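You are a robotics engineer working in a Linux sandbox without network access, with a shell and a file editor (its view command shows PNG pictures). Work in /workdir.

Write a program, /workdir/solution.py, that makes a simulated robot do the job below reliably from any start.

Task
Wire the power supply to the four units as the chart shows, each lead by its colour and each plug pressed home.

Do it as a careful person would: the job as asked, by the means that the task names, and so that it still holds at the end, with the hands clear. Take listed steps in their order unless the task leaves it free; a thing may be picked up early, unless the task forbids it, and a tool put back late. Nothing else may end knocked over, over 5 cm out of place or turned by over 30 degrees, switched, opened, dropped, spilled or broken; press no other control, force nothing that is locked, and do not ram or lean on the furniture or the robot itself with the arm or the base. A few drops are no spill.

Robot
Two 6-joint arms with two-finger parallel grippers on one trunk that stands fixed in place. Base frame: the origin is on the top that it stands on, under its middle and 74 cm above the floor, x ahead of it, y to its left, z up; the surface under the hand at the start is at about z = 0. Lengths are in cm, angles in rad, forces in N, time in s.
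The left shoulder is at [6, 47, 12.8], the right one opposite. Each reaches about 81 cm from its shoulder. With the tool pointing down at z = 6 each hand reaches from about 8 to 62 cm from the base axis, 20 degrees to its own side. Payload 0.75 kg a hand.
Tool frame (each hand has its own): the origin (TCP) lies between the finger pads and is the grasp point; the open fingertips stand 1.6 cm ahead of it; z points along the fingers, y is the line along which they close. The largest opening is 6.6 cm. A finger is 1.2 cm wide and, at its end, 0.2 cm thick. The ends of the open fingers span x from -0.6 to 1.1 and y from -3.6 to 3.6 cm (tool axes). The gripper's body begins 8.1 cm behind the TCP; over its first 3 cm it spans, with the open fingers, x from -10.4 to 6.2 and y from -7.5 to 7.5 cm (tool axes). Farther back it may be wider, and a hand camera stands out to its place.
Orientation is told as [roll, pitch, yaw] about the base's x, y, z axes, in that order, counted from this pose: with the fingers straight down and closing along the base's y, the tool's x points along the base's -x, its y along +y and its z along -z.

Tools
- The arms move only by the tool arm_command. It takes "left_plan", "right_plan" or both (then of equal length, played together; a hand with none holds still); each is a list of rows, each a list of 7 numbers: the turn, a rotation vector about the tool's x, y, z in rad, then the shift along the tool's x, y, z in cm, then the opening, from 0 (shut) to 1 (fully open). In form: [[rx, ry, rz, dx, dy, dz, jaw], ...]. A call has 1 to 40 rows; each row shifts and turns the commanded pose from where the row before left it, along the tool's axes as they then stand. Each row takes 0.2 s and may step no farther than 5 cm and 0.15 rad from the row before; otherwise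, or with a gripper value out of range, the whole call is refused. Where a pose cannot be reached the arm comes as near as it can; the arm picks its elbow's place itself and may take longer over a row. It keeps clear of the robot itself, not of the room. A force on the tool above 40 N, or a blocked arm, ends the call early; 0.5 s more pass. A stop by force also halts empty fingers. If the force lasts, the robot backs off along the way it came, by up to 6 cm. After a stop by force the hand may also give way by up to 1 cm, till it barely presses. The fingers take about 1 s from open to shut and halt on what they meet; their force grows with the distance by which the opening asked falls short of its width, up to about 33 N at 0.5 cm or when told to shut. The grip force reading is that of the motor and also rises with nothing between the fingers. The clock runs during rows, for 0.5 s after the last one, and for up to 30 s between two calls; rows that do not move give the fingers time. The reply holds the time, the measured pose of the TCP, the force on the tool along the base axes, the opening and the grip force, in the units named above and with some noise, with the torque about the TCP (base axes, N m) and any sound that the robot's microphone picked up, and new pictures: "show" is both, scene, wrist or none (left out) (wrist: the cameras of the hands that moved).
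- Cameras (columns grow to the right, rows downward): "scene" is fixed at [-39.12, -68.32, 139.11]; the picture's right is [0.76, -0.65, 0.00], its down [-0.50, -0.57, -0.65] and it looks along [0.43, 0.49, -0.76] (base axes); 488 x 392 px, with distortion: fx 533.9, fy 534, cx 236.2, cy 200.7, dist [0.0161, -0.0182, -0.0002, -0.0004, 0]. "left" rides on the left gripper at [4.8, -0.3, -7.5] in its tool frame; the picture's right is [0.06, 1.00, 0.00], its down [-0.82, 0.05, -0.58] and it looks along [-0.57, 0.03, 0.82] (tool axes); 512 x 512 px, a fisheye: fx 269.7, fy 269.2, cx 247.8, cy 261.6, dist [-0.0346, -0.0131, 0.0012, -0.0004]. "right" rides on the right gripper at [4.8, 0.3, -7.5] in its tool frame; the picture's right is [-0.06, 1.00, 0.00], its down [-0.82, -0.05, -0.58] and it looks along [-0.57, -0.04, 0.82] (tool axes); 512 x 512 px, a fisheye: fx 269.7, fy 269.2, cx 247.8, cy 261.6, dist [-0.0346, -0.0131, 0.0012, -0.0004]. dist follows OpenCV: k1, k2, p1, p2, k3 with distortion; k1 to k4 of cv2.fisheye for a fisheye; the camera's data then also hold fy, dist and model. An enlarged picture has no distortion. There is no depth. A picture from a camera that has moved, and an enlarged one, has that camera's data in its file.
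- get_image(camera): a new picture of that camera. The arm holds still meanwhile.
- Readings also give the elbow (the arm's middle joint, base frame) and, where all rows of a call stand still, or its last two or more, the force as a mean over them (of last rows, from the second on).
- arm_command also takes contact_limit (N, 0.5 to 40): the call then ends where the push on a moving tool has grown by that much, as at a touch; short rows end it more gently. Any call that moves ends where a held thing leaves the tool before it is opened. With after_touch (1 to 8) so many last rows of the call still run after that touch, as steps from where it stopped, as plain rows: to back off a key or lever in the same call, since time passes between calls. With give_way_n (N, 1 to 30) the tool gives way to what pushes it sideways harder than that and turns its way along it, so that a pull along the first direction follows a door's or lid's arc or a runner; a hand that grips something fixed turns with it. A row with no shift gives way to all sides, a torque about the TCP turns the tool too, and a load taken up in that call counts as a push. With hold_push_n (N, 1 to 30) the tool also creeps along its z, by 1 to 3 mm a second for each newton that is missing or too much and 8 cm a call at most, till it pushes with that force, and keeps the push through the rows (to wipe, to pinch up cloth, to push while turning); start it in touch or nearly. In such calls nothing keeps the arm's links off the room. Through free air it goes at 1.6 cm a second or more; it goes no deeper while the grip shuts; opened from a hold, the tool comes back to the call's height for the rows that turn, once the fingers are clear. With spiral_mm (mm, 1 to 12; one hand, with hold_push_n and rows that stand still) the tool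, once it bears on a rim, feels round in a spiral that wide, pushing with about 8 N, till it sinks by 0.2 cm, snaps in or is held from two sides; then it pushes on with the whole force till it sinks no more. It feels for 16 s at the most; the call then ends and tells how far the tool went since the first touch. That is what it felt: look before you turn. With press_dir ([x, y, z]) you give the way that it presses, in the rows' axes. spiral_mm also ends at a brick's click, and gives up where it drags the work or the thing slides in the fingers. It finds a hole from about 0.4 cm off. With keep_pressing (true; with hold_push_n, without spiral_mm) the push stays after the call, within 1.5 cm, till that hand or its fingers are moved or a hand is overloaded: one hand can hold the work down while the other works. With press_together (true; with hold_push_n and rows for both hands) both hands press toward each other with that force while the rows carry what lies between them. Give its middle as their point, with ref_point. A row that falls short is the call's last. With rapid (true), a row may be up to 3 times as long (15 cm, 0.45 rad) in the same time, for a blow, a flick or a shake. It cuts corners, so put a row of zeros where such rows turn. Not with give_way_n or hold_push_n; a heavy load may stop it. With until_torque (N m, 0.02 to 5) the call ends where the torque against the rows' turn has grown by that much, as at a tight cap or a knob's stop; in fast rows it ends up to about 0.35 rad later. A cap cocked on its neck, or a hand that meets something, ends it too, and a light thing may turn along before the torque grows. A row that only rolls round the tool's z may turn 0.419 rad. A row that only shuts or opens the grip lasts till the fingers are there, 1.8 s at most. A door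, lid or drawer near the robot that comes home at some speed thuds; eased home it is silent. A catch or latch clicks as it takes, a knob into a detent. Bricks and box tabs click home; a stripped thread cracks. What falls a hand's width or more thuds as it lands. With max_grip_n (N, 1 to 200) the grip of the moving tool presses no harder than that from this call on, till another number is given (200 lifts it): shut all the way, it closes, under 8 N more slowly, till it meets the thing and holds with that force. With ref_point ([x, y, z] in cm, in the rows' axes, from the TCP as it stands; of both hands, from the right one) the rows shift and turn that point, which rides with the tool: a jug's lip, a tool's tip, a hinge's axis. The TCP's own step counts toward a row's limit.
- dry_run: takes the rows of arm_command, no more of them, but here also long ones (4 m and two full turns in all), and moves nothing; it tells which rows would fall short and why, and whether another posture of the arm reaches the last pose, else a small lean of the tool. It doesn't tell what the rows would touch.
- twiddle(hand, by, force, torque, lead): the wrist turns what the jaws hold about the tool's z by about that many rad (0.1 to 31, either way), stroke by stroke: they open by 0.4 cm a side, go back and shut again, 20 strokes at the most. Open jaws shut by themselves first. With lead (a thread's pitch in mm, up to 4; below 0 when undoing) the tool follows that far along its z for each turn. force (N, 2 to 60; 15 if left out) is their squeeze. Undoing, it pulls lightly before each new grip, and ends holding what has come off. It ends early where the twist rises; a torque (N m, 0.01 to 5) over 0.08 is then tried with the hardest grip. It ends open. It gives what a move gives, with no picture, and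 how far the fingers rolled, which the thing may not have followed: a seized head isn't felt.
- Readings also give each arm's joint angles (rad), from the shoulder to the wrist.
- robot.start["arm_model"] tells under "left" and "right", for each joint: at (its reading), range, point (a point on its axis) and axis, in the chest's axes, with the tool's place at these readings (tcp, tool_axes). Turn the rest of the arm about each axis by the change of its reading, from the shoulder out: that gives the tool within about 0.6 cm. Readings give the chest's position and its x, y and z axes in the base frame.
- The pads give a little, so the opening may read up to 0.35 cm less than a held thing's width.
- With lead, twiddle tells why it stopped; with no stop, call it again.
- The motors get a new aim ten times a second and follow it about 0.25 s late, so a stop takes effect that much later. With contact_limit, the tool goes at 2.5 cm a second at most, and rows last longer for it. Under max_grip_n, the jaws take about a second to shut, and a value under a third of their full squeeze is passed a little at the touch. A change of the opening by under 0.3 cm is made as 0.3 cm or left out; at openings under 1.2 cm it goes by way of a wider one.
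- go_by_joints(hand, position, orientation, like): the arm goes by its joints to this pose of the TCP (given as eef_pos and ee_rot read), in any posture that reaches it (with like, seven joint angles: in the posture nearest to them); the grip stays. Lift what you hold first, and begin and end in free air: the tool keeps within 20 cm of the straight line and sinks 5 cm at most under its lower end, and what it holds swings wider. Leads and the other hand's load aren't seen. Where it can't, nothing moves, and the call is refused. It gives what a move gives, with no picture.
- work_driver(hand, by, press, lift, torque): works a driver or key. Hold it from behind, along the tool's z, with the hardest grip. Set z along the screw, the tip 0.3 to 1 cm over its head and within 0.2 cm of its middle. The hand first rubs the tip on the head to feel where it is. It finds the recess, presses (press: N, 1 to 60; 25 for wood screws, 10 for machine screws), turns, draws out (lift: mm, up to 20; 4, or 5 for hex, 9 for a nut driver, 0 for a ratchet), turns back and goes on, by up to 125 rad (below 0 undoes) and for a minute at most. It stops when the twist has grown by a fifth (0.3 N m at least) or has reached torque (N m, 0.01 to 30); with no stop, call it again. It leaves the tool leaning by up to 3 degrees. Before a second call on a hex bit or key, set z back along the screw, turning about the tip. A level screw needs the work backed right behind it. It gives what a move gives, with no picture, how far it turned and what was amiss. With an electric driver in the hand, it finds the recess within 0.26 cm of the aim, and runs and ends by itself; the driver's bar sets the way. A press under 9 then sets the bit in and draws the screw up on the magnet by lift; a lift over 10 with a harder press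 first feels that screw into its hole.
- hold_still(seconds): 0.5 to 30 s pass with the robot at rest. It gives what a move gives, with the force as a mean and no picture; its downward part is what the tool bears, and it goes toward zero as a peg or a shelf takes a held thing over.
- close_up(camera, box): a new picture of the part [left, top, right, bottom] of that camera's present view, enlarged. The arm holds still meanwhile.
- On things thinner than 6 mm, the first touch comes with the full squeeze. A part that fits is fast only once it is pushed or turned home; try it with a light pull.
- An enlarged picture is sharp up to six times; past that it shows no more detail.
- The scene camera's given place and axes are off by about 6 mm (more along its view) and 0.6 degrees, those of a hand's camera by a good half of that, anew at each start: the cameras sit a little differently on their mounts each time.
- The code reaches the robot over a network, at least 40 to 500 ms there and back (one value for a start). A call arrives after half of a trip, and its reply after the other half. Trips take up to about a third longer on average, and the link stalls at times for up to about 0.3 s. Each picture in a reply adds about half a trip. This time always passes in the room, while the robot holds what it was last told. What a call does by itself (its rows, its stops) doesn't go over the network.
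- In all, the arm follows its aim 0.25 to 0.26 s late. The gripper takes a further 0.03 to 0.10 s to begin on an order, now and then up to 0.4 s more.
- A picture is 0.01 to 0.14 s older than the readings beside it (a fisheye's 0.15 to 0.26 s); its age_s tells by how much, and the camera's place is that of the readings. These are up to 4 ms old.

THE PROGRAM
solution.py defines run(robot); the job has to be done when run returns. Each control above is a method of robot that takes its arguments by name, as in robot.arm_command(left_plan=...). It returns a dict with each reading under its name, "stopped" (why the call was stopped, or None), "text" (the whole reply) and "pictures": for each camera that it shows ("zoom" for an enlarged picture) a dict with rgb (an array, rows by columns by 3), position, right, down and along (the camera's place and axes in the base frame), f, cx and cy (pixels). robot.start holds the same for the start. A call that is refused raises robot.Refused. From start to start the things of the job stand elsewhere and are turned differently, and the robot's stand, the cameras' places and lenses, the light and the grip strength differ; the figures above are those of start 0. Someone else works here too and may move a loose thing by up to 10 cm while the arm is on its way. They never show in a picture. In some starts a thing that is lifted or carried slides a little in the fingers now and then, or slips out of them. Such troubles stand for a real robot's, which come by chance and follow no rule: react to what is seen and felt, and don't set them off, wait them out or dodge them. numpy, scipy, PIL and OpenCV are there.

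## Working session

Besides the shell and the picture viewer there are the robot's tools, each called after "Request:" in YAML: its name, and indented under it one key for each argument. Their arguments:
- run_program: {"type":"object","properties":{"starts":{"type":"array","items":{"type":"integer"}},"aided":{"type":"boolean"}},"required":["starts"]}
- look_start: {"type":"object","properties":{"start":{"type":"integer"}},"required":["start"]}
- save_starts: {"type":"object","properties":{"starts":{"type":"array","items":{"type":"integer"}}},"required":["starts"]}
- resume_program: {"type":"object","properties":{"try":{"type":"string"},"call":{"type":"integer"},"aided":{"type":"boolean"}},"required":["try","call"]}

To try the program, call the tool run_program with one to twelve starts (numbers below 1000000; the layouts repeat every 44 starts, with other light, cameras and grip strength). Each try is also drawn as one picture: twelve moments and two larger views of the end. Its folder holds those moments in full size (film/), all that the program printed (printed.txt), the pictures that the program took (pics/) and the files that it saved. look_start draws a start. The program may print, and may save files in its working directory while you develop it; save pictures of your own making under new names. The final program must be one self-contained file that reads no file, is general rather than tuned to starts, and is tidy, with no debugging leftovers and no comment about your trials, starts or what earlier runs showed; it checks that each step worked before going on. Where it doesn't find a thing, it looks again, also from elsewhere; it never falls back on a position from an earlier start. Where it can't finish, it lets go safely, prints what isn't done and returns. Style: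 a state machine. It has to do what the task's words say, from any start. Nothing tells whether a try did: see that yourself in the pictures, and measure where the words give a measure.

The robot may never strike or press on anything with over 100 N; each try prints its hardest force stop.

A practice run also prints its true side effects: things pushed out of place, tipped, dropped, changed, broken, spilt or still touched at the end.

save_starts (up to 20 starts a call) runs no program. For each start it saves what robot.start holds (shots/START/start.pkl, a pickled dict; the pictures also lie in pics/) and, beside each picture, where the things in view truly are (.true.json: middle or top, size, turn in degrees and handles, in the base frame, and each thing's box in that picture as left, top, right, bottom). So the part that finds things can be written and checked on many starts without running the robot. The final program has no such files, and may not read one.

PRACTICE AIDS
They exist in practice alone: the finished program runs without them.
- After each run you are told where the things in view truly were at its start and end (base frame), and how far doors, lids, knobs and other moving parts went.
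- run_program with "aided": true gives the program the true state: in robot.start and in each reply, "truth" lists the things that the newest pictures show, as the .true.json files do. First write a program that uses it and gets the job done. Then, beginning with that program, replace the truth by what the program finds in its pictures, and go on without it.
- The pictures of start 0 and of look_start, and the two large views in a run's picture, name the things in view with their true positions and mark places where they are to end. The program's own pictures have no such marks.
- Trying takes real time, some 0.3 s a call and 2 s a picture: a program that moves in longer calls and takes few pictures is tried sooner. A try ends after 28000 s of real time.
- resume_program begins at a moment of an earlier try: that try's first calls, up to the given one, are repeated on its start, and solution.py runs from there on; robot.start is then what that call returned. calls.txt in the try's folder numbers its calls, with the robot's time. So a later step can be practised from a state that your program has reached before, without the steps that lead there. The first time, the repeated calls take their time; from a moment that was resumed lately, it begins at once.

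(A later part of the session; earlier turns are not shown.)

```bash
cd /workdir && cat src/30_base.py src/35_chart.py
```

```text
# ---------------------------------------------------------------- the machine base

# Its own frame: x runs from socket A to socket D, y from the units to the supply, z up from the table.
TOP = 4.6
COLUMNS = np.array([-9.9, -3.3, 3.3, 9.9])
SUPPLY_ROW, UNIT_ROW = 5.5, -3.9
SOCKETS = np.array([(x, y, TOP) for y in (SUPPLY_ROW, UNIT_ROW) for x in COLUMNS])
SOCKET_NAMES = ["A", "B", "C", "D", "PUMP", "BRUSH", "LAMP", "HEATER"]
UNIT_LABEL_HEIGHTS = [1.16, 0.96, 1.18, 0.82]
BLOCKS = np.array([[(-13.5, 2.5, 0), (13.5, 9.0, TOP)], [(-14.2, -9.8, 0), (14.2, 9.8, 1.1)]]
                  + [[(x - 2.7, -8.7, 0), (x + 2.7, -1.3, TOP)] for x in COLUMNS])
FACE_LOW, FACE_HIGH = np.array([-15.0, -10.5]), np.array([15.0, 10.5])
FINE, COARSE = 20, 6
LETTER_WIDTHS = dict(zip("ABCDEHLMOPRSTUVWY24 ", (72, 72, 72, 72, 67, 72, 61, 83, 78, 67, 72, 67, 61, 72, 67, 94,
                                                  67, 56, 56, 28)))


def lettering(text, size):
    """Ink cover of text in bold capitals, stretched to fill size = (columns, rows)."""
    font, letters = ImageFont.load_default(100), []
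    for letter in text:
        cell = np.zeros((72, LETTER_WIDTHS[letter]), np.uint8)
        if letter != " ":
            sheet = Image.new("L", (160, 160))
            ImageDraw.Draw(sheet).text((20, 10), letter, fill=255, font=font, stroke_width=3)
            left, right = (2, 2) if letter in "ATVWY" else (4, 4) if letter in "COS24" else (7, 4)
            cell[:, left:-right] = sheet.crop(sheet.getbbox()).resize((cell.shape[1] - left - right, 72))
        letters.append(cell)
    strip = Image.fromarray(np.hstack(letters))
    return np.asarray(strip.crop(strip.getbbox()).resize(size, Image.BOX), np.float32) / 255


def draw_top_face():
    """The brightness of the base's top plane as printed, and the marks on it (middle, half size)."""
    scale = 5 * FINE
    face = np.full(((FACE_HIGH - FACE_LOW) * scale).astype(int)[::-1], 0.8, np.float32)
    marks = []

    def cell(x, y):
        return int(round((x - FACE_LOW[0]) * scale)), int(round((FACE_HIGH[1] - y) * scale))

    def write(text, x, y, width, height, shade, pieces):
        (u0, v0), (u1, v1) = cell(x - width / 2, y + height / 2), cell(x + width / 2, y - height / 2)
        ink = lettering(text, (u1 - u0, v1 - v0))
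        face[v0:v1, u0:u1] += ink * (shade - face[v0:v1, u0:u1])
        for k in range(pieces):
            middle = x + width * ((k + 0.5) / pieces - 0.5)
            marks.append((middle, y, width / pieces / 2 + 0.15, height / 2 + 0.2))

    cv2.rectangle(face, cell(*BLOCKS[0, 0, :2]), cell(*BLOCKS[0, 1, :2]), 1.0, -1)
    write("POWER SUPPLY  24 V", 0.0, 8.23, 10.46, 0.7, 0.2, 4)
    for k, x in enumerate(COLUMNS):
        dark = k % 2 == 0
        cv2.rectangle(face, cell(*BLOCKS[2 + k, 0, :2]), cell(*BLOCKS[2 + k, 1, :2]), 0.4 if dark else 1.1, -1)
        write(SOCKET_NAMES[k], x - 1.99, 5.51, 1.54, 1.68, 0.2, 1)
        write(SOCKET_NAMES[4 + k], x + 0.01, -7.31, 4.65, UNIT_LABEL_HEIGHTS[k], 1.5 if dark else 0.2, 3)
    for x, y, _ in SOCKETS:
        cv2.circle(face, cell(x, y), int(0.4 * scale), 0.9, -1)
        cv2.circle(face, cell(x, y), int(0.33 * scale), 0.25, -1)
        marks.append((x, y, 0.7, 0.7))
    return face, np.array(marks)


def detail(image, free):
    """Local contrast of a brightness image; zero where it is not free."""
    weight = free.astype(np.float32)
    shade = np.log(image + 0.03 * np.mean(image) + 1e-3) * weight
    surround = cv2.GaussianBlur(shade, (0, 0), 4) / (cv2.GaussianBlur(weight, (0, 0), 4) + 1e-3)
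    band = (shade - surround) * weight
    return band / (np.sqrt(cv2.GaussianBlur(band * band, (0, 0), 5)) + 0.06)


def peak_of(scores):
    """Best score and its place (column, row) between the cells; the place is None on the border."""
    _, best, _, (u, v) = cv2.minMaxLoc(scores)
    if not (0 < u < scores.shape[1] - 1 and 0 < v < scores.shape[0] - 1):
        return best, None
    shifts = [0.5 * (a - b) / min(a + b - 2 * best, -1e-9)
              for a, b in ((scores[v, u - 1], scores[v, u + 1]), (scores[v - 1, u], scores[v + 1, u]))]
    return best, np.array([u, v]) + shifts


class BaseFinder:
    """Finds where a picture was taken from, in the base's frame, by the print on the base's top."""

    def __init__(self):
        face, self.marks = draw_top_face()
        extent = FACE_HIGH - FACE_LOW
        self.fine = cv2.resize(face, (extent * FINE).astype(int), interpolation=cv2.INTER_AREA)
        coarse = cv2.GaussianBlur(cv2.resize(face, (extent * COARSE).astype(int), interpolation=cv2.INTER_AREA),
                                  (0, 0), 0.6)
        self.coarse = detail(coarse, np.ones_like(coarse))

    @staticmethod
    def _flatten(view, grey, camera, low, high, scale):
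        """The picture laid onto the top plane, and where that is of use."""
        columns, rows = np.round((high - low) * scale).astype(int)
        x, y = np.meshgrid(low[0] + (np.arange(columns) + 0.5) / scale, high[1] - (np.arange(rows) + 0.5) / scale)
        local = camera.local(np.dstack([x, y, np.full_like(x, TOP)]))
        pixels = view.pixels_of_local(local)
        steep = camera.p[2] - TOP > 0.17 * norm(local, axis=-1)
        return view.sample(grey, pixels), (view.sample(view.free, pixels) > 0) & steep

    def _search(self, view, grey, guesses, reach):
        """The guesses, each shifted to where the whole top plane matches best, the best first."""
        found = []
        for camera in guesses:
            flat, free = self._flatten(view, grey, camera, FACE_LOW - reach, FACE_HIGH + reach, COARSE)
            scores = cv2.matchTemplate(detail(flat, free), self.coarse, cv2.TM_CCORR)
            _, best, _, (u, v) = cv2.minMaxLoc(scores)
            found.append((best, camera.shifted([reach - u / COARSE, v / COARSE - reach, 0])))
        return [camera for _, camera in sorted(found, key=lambda pair: -pair[0])]

    def _match_marks(self, view, grey, camera, reach):
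        """Marks (base frame) and the pixels at which they are seen."""
        points, pixels = [], []
        for x, y, half_x, half_y in self.marks:
            first = np.round(np.array([x - half_x - FACE_LOW[0], FACE_HIGH[1] - y - half_y]) * FINE).astype(int)
            size = np.round(np.array([half_x, half_y]) * 2 * FINE).astype(int)
            if not view.sample(view.free, view.pixels([[x, y, TOP]], camera))[0]:
                continue
            corner = np.array([FACE_LOW[0] + first[0] / FINE, FACE_HIGH[1] - (first[1] + size[1]) / FINE])
            flat, free = self._flatten(view, grey, camera, corner - reach, corner + size / FINE + reach, FINE)
            rim = int(round(reach * FINE))
            if free[rim:-rim, rim:-rim].mean() < 0.9:
                continue
            step = norm(view.pixels([[x + 0.1, y, TOP], [x, y + 0.1, TOP]], camera)
                        - view.pixels([x, y, TOP], camera), axis=1)
            blur = np.clip(0.09 * FINE / (step + 1e-6), 0.5, 4.0)
            pattern = cv2.GaussianBlur(self.fine[first[1] - 10:first[1] + size[1] + 10,
                                                 first[0] - 10:first[0] + size[0] + 10],
                                       (0, 0), sigmaX=blur[0], sigmaY=blur[1])[10:-10, 10:-10]
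            score, place = peak_of(cv2.matchTemplate(flat, pattern, cv2.TM_CCOEFF_NORMED))
            if place is not None and score > 0.66:
                shift = (place - rim) / FINE
                points.append([x, y, TOP])
                pixels.append(view.pixels([x + shift[0], y - shift[1], TOP], camera))
        return np.array(points), np.array(pixels)

    def _refine(self, view, grey, camera, prior, spread):
        for reach in (0.9, 0.5, 0.3):
            points, pixels = self._match_marks(view, grey, camera, reach)
            if len(points) < 3:
                return camera, points[:0], None
            noise = (0.3 + 0.02 * view.focal[0] / norm(points - camera.p, axis=1))[:, None]

            def misses(x):
                return (view.pixels(points, prior.nudged(x)) - pixels) / noise

            def cost(x, softness):
                miss = misses(x)
                damped = miss / (1 + np.sum(miss ** 2, axis=1, keepdims=True) / softness ** 2) ** 0.4
                return np.r_[damped.ravel(), x / spread]

            fit = least_squares(cost, prior.offset_to(camera), args=(10 * reach,), x_scale=spread, max_nfev=40)
            camera = prior.nudged(fit.x)
        good = norm(misses(fit.x), axis=1) < 3
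        return camera, points[good], np.linalg.inv(fit.jac.T @ fit.jac)

    def locate(self, view, prior, spread, reach=2.5, yaws=(0.0,), tilts=(0.0,), enough=7):
        """The camera's pose, the marks that agree with it and its covariance, starting from prior."""
        grey = view.rgb.astype(np.float32).mean(axis=2)
        shrink = view.focal[0] / max(prior.p[2] - TOP, 10.0) / FINE
        if shrink > 1.5:
            grey = cv2.GaussianBlur(grey, (0, 0), min(0.35 * shrink, 1.5))
        about = SOCKETS[np.argmin(norm(SOCKETS - prior.p, axis=1))] if reach < 5 else np.zeros(3)
        guesses = []
        for yaw, tilt in itertools.product(yaws, tilts):
            spin = turn(UP * yaw)
            guesses.append(Pose(spin @ prior.R @ turn([tilt, 0, 0]), about + spin @ (prior.p - about)))
        best = None
        for guess in self._search(view, grey, guesses, reach)[:3]:
            result = self._refine(view, grey, guess, prior if reach < 5 else guess, spread)
            if best is None or len(result[1]) > len(best[1]):
                best = result
            if len(best[1]) >= enough:
                break
        return best


# ---------------------------------------------------------------- the chart

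# Its own frame is laid out like the base's. Each dot stands for the socket of the same number.
CHART_DOTS = np.array([(x, y, z) for y, z in ((0.6, 18.2), (-6.15, 6.0)) for x in (-14.1, -4.7, 4.7, 14.1)])
DOT_SPACING = 9.4
CHART_FRONT, CHART_BACK, CHART_HALF_WIDTH, CHART_HEIGHT, CHART_LEAN = -9.7, 9.7, 21.0, 26.5, rad(61)


def find_chart(views):
    """The chart's pose and the colour of each dot that was seen; None if the views do not show it."""
    spots = [(view.pose.p, view.rays(pixel), radius / view.focal[0], colour)
             for view in views for colour in HUES for pixel, radius in zip(*view.blobs(colour))]
    if len(spots) < 5:
        return None
    eyes, rays, sizes, colours = (np.array(column) for column in zip(*spots))

    def misses(x):
        to_dots = Pose(turn(UP * x[2]), [x[0], x[1], 0])(CHART_DOTS) - eyes[:, None]
        radius = sizes[:, None] * norm(to_dots, axis=2)
        off = np.cross(to_dots, rays[:, None])
        return off, np.where((radius > 0.5) & (radius < 1.2), norm(off, axis=2), np.inf)

    reach = (CHART_DOTS[4, 2] - eyes[:, 2]) / np.minimum(rays[:, 2], -1e-3)
    lower = (eyes + rays * reach[:, None])[(sizes * reach > 0.5) & (sizes * reach < 1.2), :2]
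    best, most = None, 0
    for a, b in itertools.permutations(lower, 2):
        steps = round(norm(b - a) / DOT_SPACING)
        along = unit(b - a)
        back = np.array([-along[1], along[0]])
        if 1 <= steps <= 3 and abs(norm(b - a) - steps * DOT_SPACING) < 1.5 and back @ a > 0:
            for first in CHART_DOTS[4:8 - steps]:
                x = np.r_[a - first[0] * along - first[1] * back, np.arctan2(along[1], along[0])]
                fits = np.clip(1 - (misses(x)[1].min(axis=0) / 2.5) ** 2, 0, 1).sum()
                if fits > most:
                    best, most = x, fits
    if most < 4:
        return None
    for within in (2.2, 1.3):
        near = misses(best)[1] < within
        if near.any(axis=0).sum() < 5:
            return None
        best = least_squares(lambda x: misses(x)[0][near].ravel(), best, loss="soft_l1", f_scale=0.3).x
    read = {k: Counter(colours[near[:, k]].tolist()).most_common(1)[0][0] for k in range(8) if near[:, k].any()}
    return Pose(turn(UP * best[2]), [best[0], best[1], 0]), read


def wiring_of(dots):
    """Each colour's supply socket and unit socket; None unless the dots that were read settle all four."""
    wiring = {colour: [] for colour in HUES}
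    for row in (range(4), range(4, 8)):
        found = {dots[k]: k for k in row if k in dots}
        if len(found) < max(3, sum(k in dots for k in row)):
            return None
        for colour in HUES:
            wiring[colour].append(found.get(colour, sum(row) - sum(found.values())))
    return wiring
```

```bash
cd /workdir && cat src/40_plug.py
```

```text
# ---------------------------------------------------------------- plugs

# The plug's profile: places along it, counted from its middle toward the pin, and radii.
PIN = np.array([(2.27, 0.157), (2.105, 0.272), (1.345, 0.272)])
BODY = np.array([(1.345, 0.562), (1.227, 0.639), (-1.106, 0.639), (-1.33, 0.528)])
RELIEF = np.array([(-1.33, 0.392), (-2.27, 0.282)])
CORD = np.array([(-2.27, 0.18), (-3.2, 0.18)])
PIN_TIP, BODY_FRONT, BODY_REAR, RELIEF_END = PIN[0, 0], BODY[0, 0], BODY[-1, 0], RELIEF[-1, 0]
BODY_RADIUS, CORD_RADIUS, HOME_DEPTH = BODY[1, 1], CORD[0, 1], PIN_TIP - BODY_FRONT

# Where the outline is sampled: along the sides, and at angles (degrees) round each chamfered end.
SIDE_SAMPLES = np.array([(along, BODY_RADIUS) for along in np.linspace(-1.0, 1.1, 8)]
                        + [(along, np.interp(-along, -RELIEF[:, 0], RELIEF[:, 1])) for along in (-1.75, -2.1)]
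                        + [(along, PIN[1, 1]) for along in (1.75, 1.95)])
END_SAMPLES = [(PIN[0], PIN[1], (15, 35, 55, 72, 85)), (BODY[0], BODY[1], (25, 45, 62, 80)),
               (BODY[3], BODY[2], (12, 25, 45, 62)), (RELIEF[1], RELIEF[1], (40,))]


class Plug:
    """A plug's middle and the direction in which its pin points."""

    def __init__(self, centre, axis, score=0.0):
        self.centre, self.axis, self.score = np.array(centre, float), unit(axis), score

    def at(self, along):
        return self.centre + np.multiply.outer(along, self.axis)

    def moved(self, pose):
        return Plug(pose(self.centre), pose.R @ self.axis, self.score)

    def swung(self, rotvec, pivot):
        axis = turn(rotvec) @ self.axis
        return Plug(self.at(pivot) - pivot * axis, axis)

    @property
    def tip(self):
        return self.at(PIN_TIP)

    @property
    def floor(self):
        """The height of whatever the plug rests on."""
        return max(0.0, min(self.centre[2] - BODY_RADIUS, self.tip[2]))

    def settled(self, eye):
        """A plug that seems to float just over the table, moved down onto it along the line of sight from eye."""
        if abs(self.axis[2]) > 0.25 or not BODY_RADIUS < self.centre[2] < 1.3:
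            return self
        sight = self.centre - eye
        return Plug(self.centre + sight * (BODY_RADIUS - self.centre[2]) / sight[2], self.axis, self.score)


def plug_outline(centres, axes, eye):
    """Points on each plug's outline as seen from eye, their outward directions, and which part colour from none."""
    c, a = centres[:, None], axes[:, None]
    sight = unit(c - eye)
    facing = np.sum(sight * a, axis=2)
    side = unit(np.cross(a, sight))
    along, radii = np.vstack([SIDE_SAMPLES, SIDE_SAMPLES * [1, -1]]).T
    points, normals = [c + along[:, None] * a + radii[:, None] * side], [np.sign(radii)[:, None] * side]
    coloured = [(along < BODY_FRONT) & ((along > BODY_REAR) | (np.abs(facing) < 0.7))]
    for (end, rim), (start, radius), angles in END_SAMPLES:
        angles = rad(np.r_[angles, 180 - np.array(angles)])[:, None]
        sight = unit(c + end * a - eye)
        ahead = np.sign(end) * unit(a - np.sum(a * sight, axis=2, keepdims=True) * sight)
        outward = np.cos(angles) * side + np.sin(angles) * ahead
        lengthwise = np.sum(outward * a, axis=2, keepdims=True)
        radial = outward - lengthwise * a
        on_face = np.abs(lengthwise * (end - start)) > norm(radial, axis=2, keepdims=True) * (radius - rim)
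        points.append(c + np.where(on_face, end, start) * a + np.where(on_face, rim, radius) * unit(radial))
        normals.append(outward)
        off_middle = np.abs(np.sum((points[-1] - c) * side, axis=2))
        coloured.append((off_middle > 0.3) | (facing > -0.1) if end == BODY_FRONT else off_middle > 0.45)
    return tuple(np.concatenate(parts, axis=1) for parts in (points, normals, coloured))


def behind_blocks(base, eye, points):
    """Whether the machine base stands between eye and each point."""
    start = base.local(eye)
    way = (base.local(points) - start)[..., None, None, :] + 1e-9
    cuts = (BLOCKS + [[0.1], [-0.1]] - start) / way
    enter, leave = cuts.min(axis=-2).max(axis=-1), cuts.max(axis=-2).min(axis=-1)
    return np.any((enter < leave) & (enter > 0) & (enter < 1), axis=-1)


class Guesses:
    """Plug poses to be refined, trusted to within swing and, at pivot, shift (a length, or three as columns)."""

    def __init__(self, plugs, shift, swing, pivot=0.0):
        self.pivot, self.places = pivot, np.array([plug.at(pivot) for plug in plugs])
        self.axes = np.array([plug.axis for plug in plugs])
        self.sideways = np.array([across(axis) for axis in self.axes])
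        self.trust = np.linalg.inv(block_diag(np.dot(shift, np.eye(3)), swing, swing)).T
        self.x = np.zeros((len(plugs), 5))

    def poses(self, change=0.0):
        x = self.x + change
        axes = unit(self.axes + np.einsum("nk,nkj->nj", x[:, 3:], self.sideways))
        return self.places + x[:, :3] - self.pivot * axes, axes

    def improve(self, misses, weight):
        """One damped Gauss-Newton step; misses(centres, axes) gives a row for each guess."""
        r = misses(*self.poses())
        slope = np.stack([(misses(*self.poses(0.02 * step)) - r) / 0.02 for step in np.eye(5)], axis=2)
        prior = self.trust @ self.trust.T
        normal = np.einsum("nk,nki,nkj->nij", weight, slope, slope) + prior + np.diag([2, 2, 2, 6, 6])
        step = np.linalg.solve(normal, (np.einsum("nk,nki,nk->ni", weight, slope, r) + self.x @ prior)[..., None])
        self.x -= step[..., 0] / np.maximum(1, np.abs(step[..., 0] / [1, 1, 1, 0.35, 0.35]).max(axis=1, keepdims=True))


def fit_edges(view, guesses):
    """The guess that comes to lie best on the edges in an enlarged view, pin included; its score is their strength."""
    image = np.sqrt(cv2.GaussianBlur(view.rgb.astype(np.float32), (0, 0), 1.0) + 4)
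    steps = np.arange(-12, 12.1, 0.5)
    for softness in (5, 4, 3, 2, 2, 1.5, 1.2, 1, 1, 1):
        points, normals, _ = plug_outline(*guesses.poses(), view.pose.p)
        pixels = view.pixels(points)
        normals = unit(view.pixels(points + 0.01 * normals) - pixels)
        lines = pixels[:, :, None] + steps[:, None] * normals[:, :, None]
        profiles = view.sample(image, lines.reshape(len(points), -1, 2)).reshape(*lines.shape[:3], 3)
        rise = norm(profiles[:, :, 4:] - profiles[:, :, :-4], axis=-1)
        rise *= (rise >= ndimage.maximum_filter1d(rise, 7, axis=-1)) \
            & np.all((lines > 0) & (lines < view.size - 1), axis=(2, 3))[..., None]
        strength = rise / (rise + 0.6) / (1 + (steps[2:-2] / (1.5 * softness)) ** 2)
        edges = pixels + steps[2:-2][strength.argmax(axis=-1), None] * normals

        def misses(centres, axes):
            return np.sum((view.pixels(plug_outline(centres, axes, view.pose.p)[0]) - edges) * normals, axis=-1)

        guesses.improve(misses, strength.max(axis=-1) / softness ** 2)
    return max(map(Plug, *guesses.poses(), strength.max(axis=-1).mean(axis=1)), key=lambda plug: plug.score)


class PlugFinder:
    """Fits the plug's shape to the patches of one colour in views of an unchanged scene."""

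    def __init__(self, views, colour, base):
        self.views, self.colour, self.base = views, colour, base

    def _seen(self, view, points):
        return view.shows(points) & ~behind_blocks(self.base, view.pose.p, points)

    def would_show(self, plug):
        return any(norm(plug.centre - view.pose.p) < 40 and self._seen(view, plug.at(np.array([-2.0, 0.0, 1.5]))).all()
                   for view in self.views)

    def _misses(self, centres, axes):
        """How far each outline point lies from the patch's edge, and the plug under the table, in expected errors."""
        misses = []
        for view in self.views:
            points = plug_outline(centres, axes, view.pose.p)[0]
            pixels = view.pixels(points)
            depth = ndimage.map_coordinates(view.colour_depth(self.colour), np.moveaxis(pixels[..., ::-1], -1, 0),
                                            order=1, mode="nearest") + 0.4
            scale = view.focal[0] / norm(points - view.pose.p, axis=2)
            misses.append(depth / np.hypot(0.6, 0.025 * scale))
        lowest = centres[:, 2:] + np.minimum(PIN_TIP * axes[:, 2:] - 0.1, -BODY_RADIUS + 0.05)
        return np.concatenate(misses + [np.minimum(lowest, 0) / 0.15], axis=1)

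    def _usable(self, centres, axes):
        outlines = [plug_outline(centres, axes, view.pose.p) for view in self.views]
        return np.concatenate([coloured & self._seen(view, points)
                               for view, (points, _, coloured) in zip(self.views, outlines)], axis=1)

    def fit(self, guesses):
        """The guess that comes to agree best with the patches."""
        for softness in (12, 10, 8, 6, 5, 4, 3, 3, 2, 2, 2, 2):
            weight = self._usable(*guesses.poses()) / (1 + (self._misses(*guesses.poses())[:, :-1] / softness) ** 2)
            guesses.improve(self._misses, np.c_[weight, np.ones(len(weight))])
        return max(map(self.rated, map(Plug, *guesses.poses())), key=lambda plug: plug.score)

    def sharpen(self, plug, shift=0.4):
        """The plug as the edges in the first view place it; the patches tell little of its lean toward the camera."""
        view = self.views[0]
        sight = unit(plug.at(BODY_FRONT) - view.pose.p)
        hinge = unit(np.cross(plug.axis, sight))
        guesses = [plug.swung(hinge * angle, BODY_FRONT).moved(Pose(p=far * sight))
                   for angle in rad(np.arange(-24, 25, 4)) for far in (-0.3, 0.0, 0.3)]
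        sharp = fit_edges(view, Guesses(guesses, shift, 0.3, BODY_FRONT))
        return Plug(sharp.centre, sharp.axis, plug.score) if sharp.score > 0.36 else plug

    def rated(self, plug):
        """The plug, scored 1 where its silhouette and the patches agree in full and 0 or less where they do not."""
        u, v = across(plug.axis)
        angles = np.linspace(0, 2 * np.pi, 16, endpoint=False)[:, None]
        circle = np.cos(angles) * u + np.sin(angles) * v
        grid = np.stack(np.meshgrid(*[np.linspace(-3.2, 3.2, 65)] * 2), axis=-1)
        errors, weights = [], []
        for view in self.views:
            sight = plug.centre - view.pose.p
            plane = np.array(across(unit(sight)))
            shape = np.zeros(grid.shape[:2], np.uint8)
            for part in (BODY, RELIEF, CORD):
                rays = np.concatenate([plug.at(along) + radius * circle for along, radius in part]) - view.pose.p
                flat = (rays @ plane.T) * (sight @ sight / np.maximum(rays @ sight, 1e-3))[:, None]
                corners = np.round(np.clip(flat + 3.2, -50, 50) * 160).astype(np.int32)
                cv2.fillConvexPoly(shape, cv2.convexHull(corners), 1, shift=4)
                if part is RELIEF:
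                    solid = shape.copy()
            near = cv2.dilate(solid, cv2.getStructuringElement(cv2.MORPH_ELLIPSE, (11, 11))) > 0
            points = plug.centre + grid[near] @ plane
            seen = self._seen(view, points)
            depth = (view.sample(view.colour_depth(self.colour), view.pixels(points), -9) + 0.4) \
                * norm(sight) / view.focal[0]
            inside = shape[near] > 0
            wrong = np.clip(np.where(inside, -depth - 0.04, depth) / 0.06, 0, 1) * np.where(inside, 1, 1.5)
            errors.append(wrong[seen].sum() / solid.sum())
            weights.append(np.sum(seen & inside) / solid.sum())
        return Plug(plug.centre, plug.axis, 1 - (sum(errors) + 0.03) / (sum(weights) + 0.03))

    def search(self):
        """All plugs that the views agree on, the surest first."""
        heights = np.arange(0.65, 9.5, 0.35)
        starts = []
        for view in self.views:
            for pixel, size in zip(*view.blobs(self.colour)):
                points = np.array([view.on_plane(pixel, height) for height in heights])
                thickness = (size + 0.4) * norm(points - view.pose.p, axis=1) / view.focal[0]
                agreement = -4 * np.abs(thickness - BODY_RADIUS) - 0.02 * heights
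                for other in self.views:
                    depth = other.sample(other.colour_depth(self.colour), other.pixels(points), -9)
                    agreement += self._seen(other, points) * np.clip(
                        depth * norm(points - other.pose.p, axis=1) / other.focal[0], -0.6, 0.6)
                k = np.argmax(agreement)
                if 0.38 < thickness[k] < 1.1:
                    starts.append((agreement[k], points[k]))
        headings = np.arange(8) * np.pi / 4
        axes = [-UP] + [[np.cos(heading), np.sin(heading), -dip] for heading in headings for dip in (0, 1)]
        tried, plugs = [], []
        for _, start in sorted(starts, key=lambda pair: -pair[0]):
            if len(tried) < 8 and all(norm(start - point) > 1.1 for point in tried + [p.centre for p in plugs]):
                tried.append(start)
                plugs.append(self.fit(Guesses([Plug(start, axis) for axis in axes], 2.0, 3.0)))
        found = []
        for plug in sorted(plugs, key=lambda plug: -plug.score):
            if plug.score > 0.6 and all(norm(plug.centre - other.centre) > 1.15 for other in found):
                found.append(plug)
        return found
```

```bash
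cd /workdir && cat src/50_kinematics.py src/55_calibration.py src/60_room.py
```

```text
# ---------------------------------------------------------------- arm kinematics

JOINTS = [0, 1, 3, 4, 5, 6]


def wrapped(angle):
    return (angle + np.pi) % (2 * np.pi) - np.pi


class Kinematics:
    """Six joints: waist, shoulder, elbow and a wrist whose three axes meet."""

    def __init__(self, model, chest):
        self.at = np.array(model["at"])[JOINTS]
        self.low, self.high = np.array(model["range"])[JOINTS].T
        self.points = chest(np.array(model["point"])[JOINTS])
        self.axes = unit(np.array(model["axis"])[JOINTS] @ chest.R.T)
        self.tool = chest @ Pose(Rotation.from_matrix(np.array(model["tool_axes"]).T).as_matrix(), model["tcp"])
        self.shoulder, elbow, wrist = self.points[[1, 2, 4]]
        self.upper, self.fore = norm(elbow - self.shoulder), norm(wrist - elbow)
        self.hand = norm(self.tool.p - wrist)
        self.sense = np.sign(self.axes[0, 2])
        self.zero = np.zeros(6)
        self.zero = wrapped(self.at - self.solve(self.tool.R, self.tool.p)[0])

    def forward(self, q):
        """The tool's pose, and the joints' points and axes."""
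        chain, points, axes = Pose(), [], []
        for angle, point, axis in zip(q - self.at, self.points, self.axes):
            points.append(chain(point))
            axes.append(chain.R @ axis)
            R = turn(axis * angle)
            chain = chain @ Pose(R, point - R @ point)
        return chain @ self.tool, np.array(points), np.array(axes)

    def solve(self, R, p):
        """Joint angles, elbow, wrist and the reach to spare for tool poses (any number at once)."""
        z = R[..., 2]
        wrist = p - self.hand * z
        d = wrist - self.shoulder
        heading, span = np.arctan2(d[..., 1], d[..., 0]), norm(d, axis=-1)
        rise = np.arcsin(d[..., 2] / span) + np.arccos(
            np.clip((self.upper ** 2 + span ** 2 - self.fore ** 2) / (2 * self.upper * span), -1, 1))
        out = level(heading)
        side = np.cross(UP, out)
        elbow = self.shoulder + self.upper * (np.cos(rise)[..., None] * out + np.sin(rise)[..., None] * UP)
        fore = unit(wrist - elbow)
        dip = np.arctan2(-fore[..., 2], np.sum(fore * out, axis=-1))
        hinge = unit(np.cross(fore, z))
        roll = np.arctan2(np.sum(np.cross(side, hinge) * fore, axis=-1), np.sum(side * hinge, axis=-1))
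        y = R[..., 1]
        spin = np.arctan2(np.sum(np.cross(hinge, y) * z, axis=-1), np.sum(hinge * y, axis=-1))
        q = np.stack([self.sense * heading, -rise, dip + rise, self.sense * roll, angle_between(fore, z),
                      self.sense * spin], axis=-1)
        return wrapped(q + self.zero), elbow, wrist, self.upper + self.fore - span


# ---------------------------------------------------------------- self-calibration

SIDES = ("left", "right")
ARM_SPREAD = np.r_[rad([1.2, 1.0, 1.0, 2.5, 2.0, 2.5]), 0.35, 0.35, 0.6, rad([0.4] * 3)]
SIGHT_NOISE = np.r_[[0.05] * 3, rad([0.2] * 3)]


class Calibration:
    """Kalman filter over each arm's joint offsets and camera mount, and the machine base's x, y and turn."""

    def __init__(self, kinematics, mounts):
        self.kinematics, self.mounts = kinematics, mounts
        self.x = np.zeros(27)
        self.cov = np.diag(np.r_[ARM_SPREAD, ARM_SPREAD, 1, 1, 1] ** 2)

    @staticmethod
    def _block(side):
        return np.arange(12) + 12 * SIDES.index(side)

    def offsets(self, side):
        return self.x[self._block(side)[:6]]

    def base(self, x=None):
        x = self.x if x is None else x
        return Pose(turn(UP * x[26]), [x[24], x[25], 0.0])

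    def mount(self, side, x=None):
        return self.mounts[side].nudged((self.x if x is None else x)[self._block(side)[6:]])

    def tool(self, side, read, q, x=None):
        """Where the tool truly is when it reads as read, at joint angles q."""
        kinematics, offsets = self.kinematics[side], (self.x if x is None else x)[self._block(side)[:6]]
        return kinematics.forward(q + offsets)[0] @ kinematics.forward(q)[0].inverse() @ read

    def place_base(self, pose, spread):
        self.x[24:] = pose.p[0], pose.p[1], np.arctan2(pose.R[1, 0], pose.R[0, 0])
        self.cov[24:], self.cov[:, 24:] = 0, 0
        self.cov[24:, 24:] = np.diag([spread, spread, spread / 20]) ** 2

    def expect(self, side, read, q):
        """The hand camera's pose in the base's frame, its derivative by the state, and its covariance."""
        def camera(x):
            return self.base(x).inverse() @ self.tool(side, read, q, x) @ self.mount(side, x)

        expected, slope = camera(self.x), np.zeros((6, 27))
        for k in np.r_[self._block(side), 24:27]:
            slope[:, k] = expected.offset_to(camera(self.x + 1e-4 * np.eye(27)[k])) / 1e-4
        return expected, slope, slope @ self.cov @ slope.T + np.diag(SIGHT_NOISE ** 2)

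    def doubt(self, side, pose=None):
        """How unsure the camera's place on the hand is, or would be after a sighting from that tool pose."""
        cov = self.cov
        if pose is not None:
            _, slope, spread = self.expect(side, pose, self.kinematics[side].solve(pose.R, pose.p)[0])
            cov = cov - cov @ slope.T @ np.linalg.solve(spread, slope @ cov)
        return np.sqrt(np.diag(cov)[self._block(side)[6:9]].sum())

    def observe(self, side, read, q, camera, cov):
        """Takes in a sighting of the base. Returns False, and learns nothing, if it does not fit."""
        self.cov[24:, 24:] += np.diag([0.02, 0.02, 0.001]) ** 2
        expected, slope, spread = self.expect(side, read, q)
        surprise, weight = expected.offset_to(camera), np.linalg.inv(spread + cov)
        if surprise @ weight @ surprise > 45:
            return False
        gain = self.cov @ slope.T @ weight
        self.x += gain @ surprise
        self.cov = self.cov - gain @ slope @ self.cov
        self.cov = (self.cov + self.cov.T) / 2
        return True


# ---------------------------------------------------------------- what the hand must keep clear of

# Balls that fill the hand: x, y, z in tool axes and radius. A finger's y counts from its pad.
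FINGER_BALLS = np.array([(x, y, z, r) for xs, y, z, r in (
    ((-0.3, 0.45), 0.05, 1.3, 0.3), ((-0.45, 0.6), 0.2, 0.45, 0.45), ((-0.7, 0.7), 0.35, -0.6, 0.65),
    ((-1.0, 0.9), 0.65, -2.0, 0.9), ((-1.4, 1.2), 1.3, -3.9, 1.25), ((-0.7, 0.6), 1.6, -6.0, 1.4)) for x in xs])
HAND_BALLS = np.array([(x, y, -8.25, 1.35) for x in (-2.2, 1.4) for y in np.linspace(-6.3, 6.3, 7)]
                      + [(x, y, z, 1.9) for x, z in ((-9.0, -11.3), (-7.0, -12.6), (-9.2, -13.0)) for y in (-0.8, 0.8)]
                      + [(4.9, 0, -8.0, 1.45), (3.3, 0, -9.2, 1.1), (-4.5, 0, -11.0, 1.6)]
                      + [(0, 0, -11.5, 3.3), (0, 0, -15.5, 3.3), (0, 0, -20.0, 4.0)])
FOREARM_RADIUS = 4.0
CORD_LENGTH = 27.0

# This far to the right of the base's middle the bench holds things of other jobs, up to this height.
WORKPLACE_END, CLUTTER = 42.0, 10.0


def hand_balls(opening, held=None):
    balls = [(FINGER_BALLS + [0, opening / 2, 0, 0]) * [1, side, 1, 1] for side in (1, -1)] + [HAND_BALLS]
    if held is not None:
        balls.append(np.c_[held.at(np.array([-1.8, -0.7, 0.7, 2.0])), [0.4, 0.65, 0.65, 0.3]])
    return np.vstack(balls)


def beyond(excess):
    """Distance to a solid, from how far a point lies beyond each of its faces."""
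    return norm(np.maximum(excess, 0), axis=-1) + np.minimum(excess.max(axis=-1), 0)


def cord_between(first, second):
    """The likely run of a cord from one plug to the other."""
    t = np.linspace(0, 1, 19)[:, None]
    a, b = first.at(RELIEF_END), second.at(RELIEF_END)
    for swell in np.arange(2.0, 20.0):
        run = (1 - t) ** 2 * (a * (1 + 2 * t) - 3 * t * swell * first.axis) \
            + t ** 2 * (b * (3 - 2 * t) - 3 * (1 - t) * swell * second.axis)
        if norm(np.diff(run, axis=0), axis=1).sum() > CORD_LENGTH:
            break
    return np.maximum(run, [-np.inf, -np.inf, CORD_RADIUS])


class Room:
    """The machine base, the chart, the robot's own stands and the leads, as far as they are known."""

    def __init__(self, calibration):
        self.calibration, self.chart = calibration, None
        self.seated = {}
        self.loose = {colour: [] for colour in HUES}
        self.stands = [(0.0, 0.0, 5.7, 10.5), (-1.0, 0.0, 3.2, 40.0)]
        for kinematics in calibration.kinematics.values():
            self.stands += [(*kinematics.shoulder[:2], 11.0, 1.2), (*kinematics.shoulder[:2], 7.5, 17.0)]

    def supposing(self, colour, loose, number=None):
        """The room as it would be with that lead's loose plugs elsewhere, and one more in the socket number."""
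        room = copy.copy(self)
        room.loose = {**self.loose, colour: loose}
        room.seated = self.seated if number is None else {**self.seated, number: colour}
        return room

    def socket(self, number):
        return self.calibration.base()(SOCKETS[number])

    def home(self, number):
        """A plug as it sits when it is pressed home in that socket."""
        return Plug(self.socket(number) + (PIN_TIP - HOME_DEPTH) * UP, -UP)

    def plugs(self, colour):
        return [self.home(number) for number, own in self.seated.items() if own == colour] + self.loose[colour]

    def cords(self, colours=HUES):
        pairs = [self.plugs(colour) for colour in colours]
        return [cord_between(*pair) for pair in pairs if len(pair) == 2]

    def to_base(self, points):
        local = self.calibration.base().local(points)[..., None, :]
        return beyond(np.maximum(BLOCKS[:, 0] - local, local - BLOCKS[:, 1])).min(axis=-1)

    def to_chart(self, points):
        """Until the chart has been seen, all the space behind the base is kept free for it."""
        chart = self.chart or self.calibration.base() @ Pose(p=[0, BLOCKS[1, 1, 1] - CHART_FRONT, 0])
        x, y, z = np.moveaxis(chart.local(points), -1, 0)
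        face = np.maximum(z * np.cos(CHART_LEAN) - (y - CHART_FRONT) * np.sin(CHART_LEAN), z - CHART_HEIGHT)
        return beyond(np.stack([np.abs(x) - CHART_HALF_WIDTH * (1 if self.chart else 2), face], axis=-1))

    def to_cords(self, points, colours=HUES):
        return cdist(points, np.concatenate(self.cords(colours) + [np.full((1, 3), 1e3)])).min(axis=1)

    def distance(self, points, but=None):
        """From the points to the nearest hard thing other than the table and the plug at the place but."""
        points = np.asarray(points, float)
        nearest = np.minimum(self.to_base(points), self.to_chart(points))
        along = self.calibration.base().local(points)[..., 0]
        nearest = np.minimum(nearest, beyond(np.stack([WORKPLACE_END - along, points[..., 2] - CLUTTER], axis=-1)))
        for x, y, radius, height in self.stands:
            excess = np.stack([norm(points[..., :2] - [x, y], axis=-1) - radius, points[..., 2] - height], axis=-1)
            nearest = np.minimum(nearest, beyond(excess))
        for plug in itertools.chain(*map(self.plugs, HUES)):
            if but is None or norm(plug.centre - but) > 1.1:
                along = np.clip((points - plug.centre) @ plug.axis, -1.7, 1.3)
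                nearest = np.minimum(nearest, norm(points - plug.at(along), axis=-1) - BODY_RADIUS)
        return nearest
```

```bash
cd /workdir && cat src/65_planner.py src/67_tactics.py
```

```text
# ---------------------------------------------------------------- planning for one arm

# A grasp's angle lies between the fingers and the plug's pin, which then points to the camera's side.
SEATING_ANGLES = rad([28, 36, 44, 52, 58, 64])
CARRYING_ANGLES = rad([40, 52, 70, 90, 105, -70, -90, -105])
FINGERTIP, PINCH_OPENING, FULL_OPENING, APPROACH = 1.6, 2.6, 6.6, 7.0
TETHER = 20.0
Grasp = namedtuple("Grasp", "cost pose angle")


def stacked(poses):
    return np.array([pose.R for pose in poses]), np.array([pose.p for pose in poses])


def grasp_pose(plug, closing, angle):
    """The tool round the plug, closing about along the given line, as deep as the table lets the fingers go."""
    y = unit(closing - (closing @ plug.axis) * plug.axis)
    if abs(plug.axis[2]) < 0.6 and abs(y[2]) < 0.2:
        flat = unit(np.cross(UP, plug.axis))
        y = flat * np.sign(flat @ y)
    z = np.cos(angle) * plug.axis + np.sin(angle) * np.cross(plug.axis, y)
    R = np.column_stack([np.cross(y, z), y, z])
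    middle = plug.at(-0.15)
    lowest = middle[2] + min(-0.6 * R[2, 0], 0.8 * R[2, 0]) - abs(y[2]) * PINCH_OPENING / 2
    depth = np.clip((lowest + 0.1) / max(-z[2], 0.1), 0.0, 0.55)
    return Pose(R, middle - (FINGERTIP - depth) * z)


def lying_grasp(angle):
    """The grasp of a plug that lies on the table at the origin, pointing along x, and that plug as it is held."""
    plug = Plug(BODY_RADIUS * UP, [1, 0, 0])
    pose = grasp_pose(plug, np.array([0, -np.sign(angle), 0]), angle)
    return pose, plug.moved(pose.inverse())


def seating_pose(held, plug, turned):
    """The tool's pose, near the axes turned, that puts the held plug (tool frame) where plug is."""
    R = turn_onto(turned @ held.axis, plug.axis) @ turned
    return Pose(R, plug.centre - R @ held.centre)


class Planner:
    """Rates tool poses and ways between them for one arm; the lower a cost the better, inf is impossible."""

    def __init__(self, room, kinematics):
        self.room, self.kinematics = room, kinematics

    def strain(self, R, p):
        q, _, _, spare = self.kinematics.solve(R, p)
        to_limit = np.minimum(q - self.kinematics.low, self.kinematics.high - q).min(axis=-1)
        slack = np.stack([(spare - 1.2) / 6, (to_limit - 0.08) / 0.3, (q[..., 4] - 0.2) / 0.4])
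        return np.where(slack.min(axis=0) > 0, np.sum(np.clip(1 - slack, 0, 1) ** 2, axis=0), np.inf)

    def _balls(self, R, p, opening, held):
        balls = hand_balls(opening, held)
        _, elbow, wrist, _ = self.kinematics.solve(R, p)
        forearm = wrist[:, None] + np.array([0.2, 0.4, 0.6, 0.8])[:, None] * (elbow - wrist)[:, None]
        centres = np.concatenate([p[:, None] + np.einsum("nij,bj->nbi", R, balls[:, :3]), forearm], axis=1)
        return centres, np.r_[balls[:, 3], [FOREARM_RADIUS] * 4]

    def clearance(self, R, p, opening, held=None, but=None):
        """How far the hand stays from hard things; the fingers' ends alone may reach the table."""
        centres, radii = self._balls(R, p, opening, held)
        above = centres[..., 2] + np.where(radii < 1.0, 1.0, 0.0)
        return (np.minimum(self.room.distance(centres, but), above) - radii).min(axis=1)

    def brushing(self, R, p, opening, cords):
        """Roughly how many cm of the cords the hand would push aside."""
        raised = np.concatenate([cord[cord[:, 2] > 1.5] for cord in cords] + [np.zeros((0, 3))])
        if not len(raised):
            return np.zeros(len(p))
        centres, radii = self._balls(R, p, opening, None)
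        gaps = (cdist(centres.reshape(-1, 3), raised).reshape(len(p), -1, len(raised)) - radii[:, None]).min(axis=1)
        return np.clip(1 - gaps / 2, 0, 1.5).sum(axis=1)

    def cost(self, R, p, opening=PINCH_OPENING, cords=(), but=None, room=0.25):
        total = self.strain(R, p)
        able = np.isfinite(total)
        if able.any():
            spare = self.clearance(R[able], p[able], opening, but=but) - room
            total[able] += np.where(spare > 0, 1 / (0.3 + np.clip(spare, 0, 3)), np.inf) \
                + 0.15 * self.brushing(R[able], p[able], opening, cords)
        return total

    def _with_access(self, R, p, shifts, cords, but):
        """The cost of poses that the hand also has to reach from the shifted ones."""
        costs = self.cost(R, p, cords=cords, but=but)
        for shift in shifts:
            able = np.isfinite(costs)
            if able.any():
                costs[able] += 0.3 * self.cost(R[able], (p + shift)[able], cords=cords, but=but)
        return costs

    def grasp_costs(self, R, p, but=None):
        return self._with_access(R, p, (-APPROACH * R[..., 2], 5 * UP), self.room.cords(), but)

    def lying_costs(self, places, headings, angle):
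        """The cost of that grasp for plugs lying at the places."""
        pose, spins = lying_grasp(angle)[0], turns_about(UP, headings)
        return self.grasp_costs(spins @ pose.R, places + spins @ pose.p)

    def grasps(self, plug, angles):
        """The best grasp of the plug at each of the angles that has one."""
        flat, other = across(plug.axis)
        closings = [np.cos(a) * flat + np.sin(a) * other for a in np.arange(24) * np.pi / 12]
        found = []
        for angle in angles:
            poses = [grasp_pose(plug, closing, angle) for closing in closings]
            R, p = stacked(poses)
            depth = FINGERTIP - np.sum((plug.centre - p) * R[..., 2], axis=1)
            lowest = p[:, 2] + FINGERTIP * R[:, 2, 2] - np.abs(R[:, 2, 1]) * PINCH_OPENING / 2
            usable = (lowest > -0.2) & (depth > -0.1) & (R[:, 2, 2] < -0.35)
            costs = np.where(usable, self.grasp_costs(R, p, plug.centre) + 2 * np.abs(R[:, 2, 1]), np.inf)
            if np.isfinite(costs.min()):
                found.append(Grasp(costs.min(), poses[costs.argmin()], angle))
        return found

    def seatings(self, number, held, partner=None):
        """Costs, axes and places of the tool, all round the socket, with the held plug pressed home."""
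        home = self.room.home(number)
        R = turns_about(UP, np.arange(36) * np.pi / 18) @ turn_onto(held.axis, -UP)
        p = home.centre - R @ held.centre
        cords = self.room.cords() + ([] if partner is None else [cord_between(home, self.room.home(partner))])
        return self._with_access(R, p, (7.5 * UP, 2 * UP - 4 * R[..., 2]), cords, home.centre), R, p

    def _leg(self, start, end, style):
        """Tool poses from start to end: straight, by the joints, or straight but turned as by the joints."""
        q0, q1 = (self.kinematics.solve(pose.R, pose.p)[0] for pose in (start, end))
        offset = start.offset_to(end)
        count = int(max(norm(offset[:3]) / 3, norm(offset[3:]) / 0.13,
                        0 if style == "straight" else np.abs(q1 - q0).max() / 0.13)) + 1
        shares = np.arange(1, count + 1) / count
        if style == "straight":
            return [start.nudged(offset * share) for share in shares]
        swung = [self.kinematics.forward(q0 + (q1 - q0) * share)[0] for share in shares[:-1]] + [end]
        if style == "joints":
            return swung
        return [Pose(pose.R, start.p + offset[:3] * share) for pose, share in zip(swung, shares)]

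    def _raised(self, R, p, height):
        """The pose lifted to that height, and drawn in toward the shoulder where the arm is too short for that."""
        if height <= p[2]:
            return Pose(R, p)
        p = np.array([p[0], p[1], height])
        lacking = max(0.0, 2.5 - self.kinematics.solve(R, p)[3])
        return Pose(R, p + 1.5 * lacking * unit((self.kinematics.shoulder - p) * [1, 1, 0]))

    def _ways(self, start, goal, heights):
        """Ways that rise to one of the heights, cross and come down; the hand may turn while it rises."""
        clear = start.shifted(4 * UP)
        for height, style in itertools.product(heights, ("straight", "turned", "joints")):
            first, last = self._raised(start.R, start.p, height), self._raised(goal.R, goal.p, height)
            ending = self._leg(last, goal, "straight")
            yield self._leg(start, first, "straight") + self._leg(first, last, style) + ending
            if height > clear.p[2] + 4:
                for R in (goal.R, turn_onto(start.R[:, 2], -UP) @ start.R):
                    first = self._raised(R, start.p, height)
                    yield self._leg(start, clear, "straight") + self._leg(clear, first, style) \
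                        + self._leg(first, last, style) + ending

    def route(self, start, goal, opening, held=None, anchor=None, heights=(0, 13, 18, 24, 30, 36)):
        """The best free way from start to goal, with the held plug's cord tied at anchor; None if there is none."""
        ends = self.clearance(*stacked([start, goal]), opening, held)
        cords, best, least = self.room.cords(), None, np.inf
        for poses in self._ways(start, goal, heights):
            R, p = stacked([start] + poses)
            q, _, _, spare = self.kinematics.solve(R, p)
            if (spare[1:].min() < 0.8 or q[1:, 4].min() < 0.12 or np.abs(np.diff(q, axis=0)).max() > 0.45
                    or np.any(q[1:] < self.kinematics.low + 0.05) or np.any(q[1:] > self.kinematics.high - 0.05)):
                continue
            needed = np.minimum(1.2, np.minimum(ends[0] + 0.1 * norm(p - start.p, axis=1),
                                                ends[1] + 0.1 * norm(p - goal.p, axis=1)) - 0.4)
            gaps = self.clearance(R, p, opening, held)
            if np.any(gaps < needed):
                continue
            cost = 0.1 * len(poses) + 0.06 * np.sum(np.clip(4 - gaps, 0, 4) ** 2) \
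                + 0.25 * self.brushing(R, p, opening, cords).sum()
            if anchor is not None:
                stretch = norm(p + R @ held.at(RELIEF_END) - anchor, axis=1)
                if stretch.max() > max(TETHER + 3, stretch[0] + 0.5):
                    continue
                cost += np.clip(stretch - TETHER + 1, 0, None).sum()
            if cost < least:
                best, least = poses, cost
        return best

    def viewpoints(self, start, target, distance, mount, taken=(), pitches=(42, 20, 0, -20)):
        """Costs and tool poses that show target from that far, unlike the sight lines taken; the handiest first."""
        sight = np.array([-np.sin(rad(18)), 0.0, np.cos(rad(18))])
        R = np.array([tool_axes(yaw, pitch) for yaw in np.arange(12) * np.pi / 6 for pitch in rad(pitches)])
        eyes = target - distance * R @ sight
        p = eyes - R @ mount.p
        now = self.kinematics.solve(start.R, start.p)[0]
        costs = self.cost(R, p, FULL_OPENING, self.room.cords() * 4, room=2.0) \
            + 0.4 * np.abs(self.kinematics.solve(R, p)[0] - now).max(axis=1) + 0.02 * norm(p - start.p, axis=1) \
            + 3 * np.array([behind_blocks(self.room.calibration.base(), eye, target) for eye in eyes])
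        for line in taken:
            costs += 6 * np.clip(1 - angle_between(target - eyes, line) / rad(35), 0, 1)
        return [(costs[k], Pose(R[k], p[k])) for k in np.argsort(costs) if np.isfinite(costs[k])]


# ---------------------------------------------------------------- planning for a lead

# With one plug held upright this high its twin hangs free, or just reaches the table; it hangs this far aside.
HANG_HEIGHT, TOUCHDOWN_HEIGHT, HANG_ASIDE = 31.0, 19.0, 6.0
RELAY_COST = 7.0
Plan = namedtuple("Plan", "cost side plug grasp socket spot")
Delivery = namedtuple("Delivery", "cost seat hang landing")


def awkwardness(angle):
    """Grasps near this angle give the hand's camera the best view of pin and socket."""
    return ((angle - rad(48)) / rad(16)) ** 2


class Tactics:
    """Decides which arm takes which plug of a lead, and whether to a socket or first to a handier spot."""

    def __init__(self, room, colour, sockets):
        self.room, self.colour, self.sockets = room, colour, sockets
        self.open = [number for number in sockets if number not in room.seated]
        self.kinematics = room.calibration.kinematics
        self.cleared = room.supposing(colour, [])
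        self.landings = {number: self._landings(number) for number in self.open if len(self.open) == 2}

    def _partner(self, number):
        return sum(self.sockets) - number

    def _twin(self, plug):
        return next((other for other in self.room.plugs(self.colour) if other is not plug), None)

    def _crowding(self, places):
        """The cost of letting a plug lie at each of the places."""
        free = self.cleared.distance(places + BODY_RADIUS * UP)
        cost = 4 * np.clip(1 - (free - 3) / 4, 0, 1) ** 2 + 3 * np.clip(1 - self.cleared.to_cords(places) / 5, 0, 1)
        return np.where((free > 3) & (places[:, 0] > 5), cost, np.inf)

    def _readiness(self, room, places, headings, numbers):
        """The cost of getting a plug that lies so into one of the sockets, straight away or by way of a relay."""
        best = np.full(len(places), 20.0)
        for planner in (Planner(room, kinematics) for kinematics in self.kinematics.values()):
            for angle in SEATING_ANGLES[2:]:
                seating = min(planner.seatings(number, lying_grasp(angle)[1])[0].min() for number in numbers)
                if np.isfinite(seating):
                    best = np.minimum(best, planner.lying_costs(places, headings, angle) + seating + awkwardness(angle))
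            for angle in rad([90, -90]):
                best = np.minimum(best, planner.lying_costs(places, headings, angle) + RELAY_COST)
        return best

    def _landings(self, number):
        """The best spots for the twin while the first plug goes into that socket, and their costs."""
        bearings, reach = np.tile(np.arange(24) * np.pi / 12, 2), np.repeat([13.0, 15.5], 24)
        spots = self.room.socket(number) * [1, 1, 0] + reach[:, None] * level(bearings)
        costs = self._crowding(spots)
        free = np.isfinite(costs)
        skews = rad([-50, -25, 0, 25, 50])
        ready = self._readiness(self.room.supposing(self.colour, [], number), np.repeat(spots[free], 5, axis=0),
                                (bearings[free, None] + skews).ravel(), [self._partner(number)])
        costs[free] += 0.6 * ready.reshape(-1, 5).mean(axis=1)
        best = np.argsort(costs)[:8]
        return spots[best], costs[best]

    def delivery(self, side, held, number, aside):
        """The best tool pose for seating the held plug and, if its twin hangs from it, for letting that down."""
        planner = Planner(self.cleared, self.kinematics[side])
        costs, R, p = planner.seatings(number, held, self._partner(number) if len(self.open) == 1 else None)
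        best = np.argsort(costs)[:10]
        if len(self.open) == 1 or not np.isfinite(costs[best[0]]):
            return Delivery(costs[best[0]], Pose(R[best[0]], p[best[0]]), None, None)
        spots, spot_costs = self.landings[number]
        k, j = (grid.ravel() for grid in np.meshgrid(best, np.arange(len(spots))))
        hang = spots[j] - R[k] @ (held.centre + HANG_ASIDE * aside)
        total = costs[k] + spot_costs[j] + 0.3 * sum(planner.cost(R[k], hang + height * UP, room=2.0)
                                                     for height in (HANG_HEIGHT, TOUCHDOWN_HEIGHT))
        n = np.argmin(total)
        return Delivery(total[n], Pose(R[k[n]], p[k[n]]), Pose(R[k[n]], hang[n]), spots[j[n]])

    def aside(self, plug, tool):
        """The way from the plug across to its twin, in the axes of the tool that holds it."""
        twin = self._twin(plug)
        way = np.zeros(3) if twin is None else twin.centre - plug.centre
        return unit(way - (way @ plug.axis) * plug.axis) @ tool.R

    def _grasps(self, angles):
        for side, plug in itertools.product(SIDES, self.room.loose[self.colour]):
            for grasp in Planner(self.room, self.kinematics[side]).grasps(plug, angles):
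                yield side, plug, grasp

    def direct_plans(self):
        plans = []
        for (side, plug, grasp), number in itertools.product(list(self._grasps(SEATING_ANGLES)), self.open):
            delivery = self.delivery(side, plug.moved(grasp.pose.inverse()), number, self.aside(plug, grasp.pose))
            cost = grasp.cost + awkwardness(grasp.angle) + delivery.cost
            plans.append(Plan(cost, side, plug, grasp, number, None))
        return [plan for plan in plans if np.isfinite(plan.cost)]

    def _spots(self, plug):
        """Places and headings within the cord's easy reach, and the cost of laying the plug down so."""
        twin = self._twin(plug)
        anchor = (twin or plug).centre * [1, 1, 0]
        grid = np.meshgrid(np.arange(24) * np.pi / 12, [9.0, 12.0, 15.0, 18.0], rad([-75, -50, -25, 0, 25, 50, 75]))
        bearings, reach, skews = (values.ravel() for values in grid)
        places, headings = anchor + reach[:, None] * level(bearings), bearings + skews
        costs = self._crowding(places) + 0.04 * norm(places - plug.centre, axis=1) + 0.3 * np.abs(skews) \
            + 0.3 * angle_between(level(headings), plug.axis)
        best = np.argsort(costs)[:min(300, np.isfinite(costs).sum())]
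        places, headings, costs = places[best], headings[best], costs[best]
        return places, headings, costs + self._readiness(self.cleared, places, headings, self.open)

    def relay_plans(self):
        spots = {id(plug): self._spots(plug) for plug in self.room.loose[self.colour]}
        plans = []
        for side, plug, grasp in self._grasps(CARRYING_ANGLES):
            places, headings, costs = spots[id(plug)]
            planner = Planner(self.cleared, self.kinematics[side])
            costs = costs + planner.lying_costs(places, headings, grasp.angle)
            if np.isfinite(costs).any():
                k = np.argmin(costs)
                spot = Plug(places[k] + BODY_RADIUS * UP, level(headings[k]))
                plans.append(Plan(grasp.cost + costs[k], side, plug, grasp, None, spot))
        return plans
```

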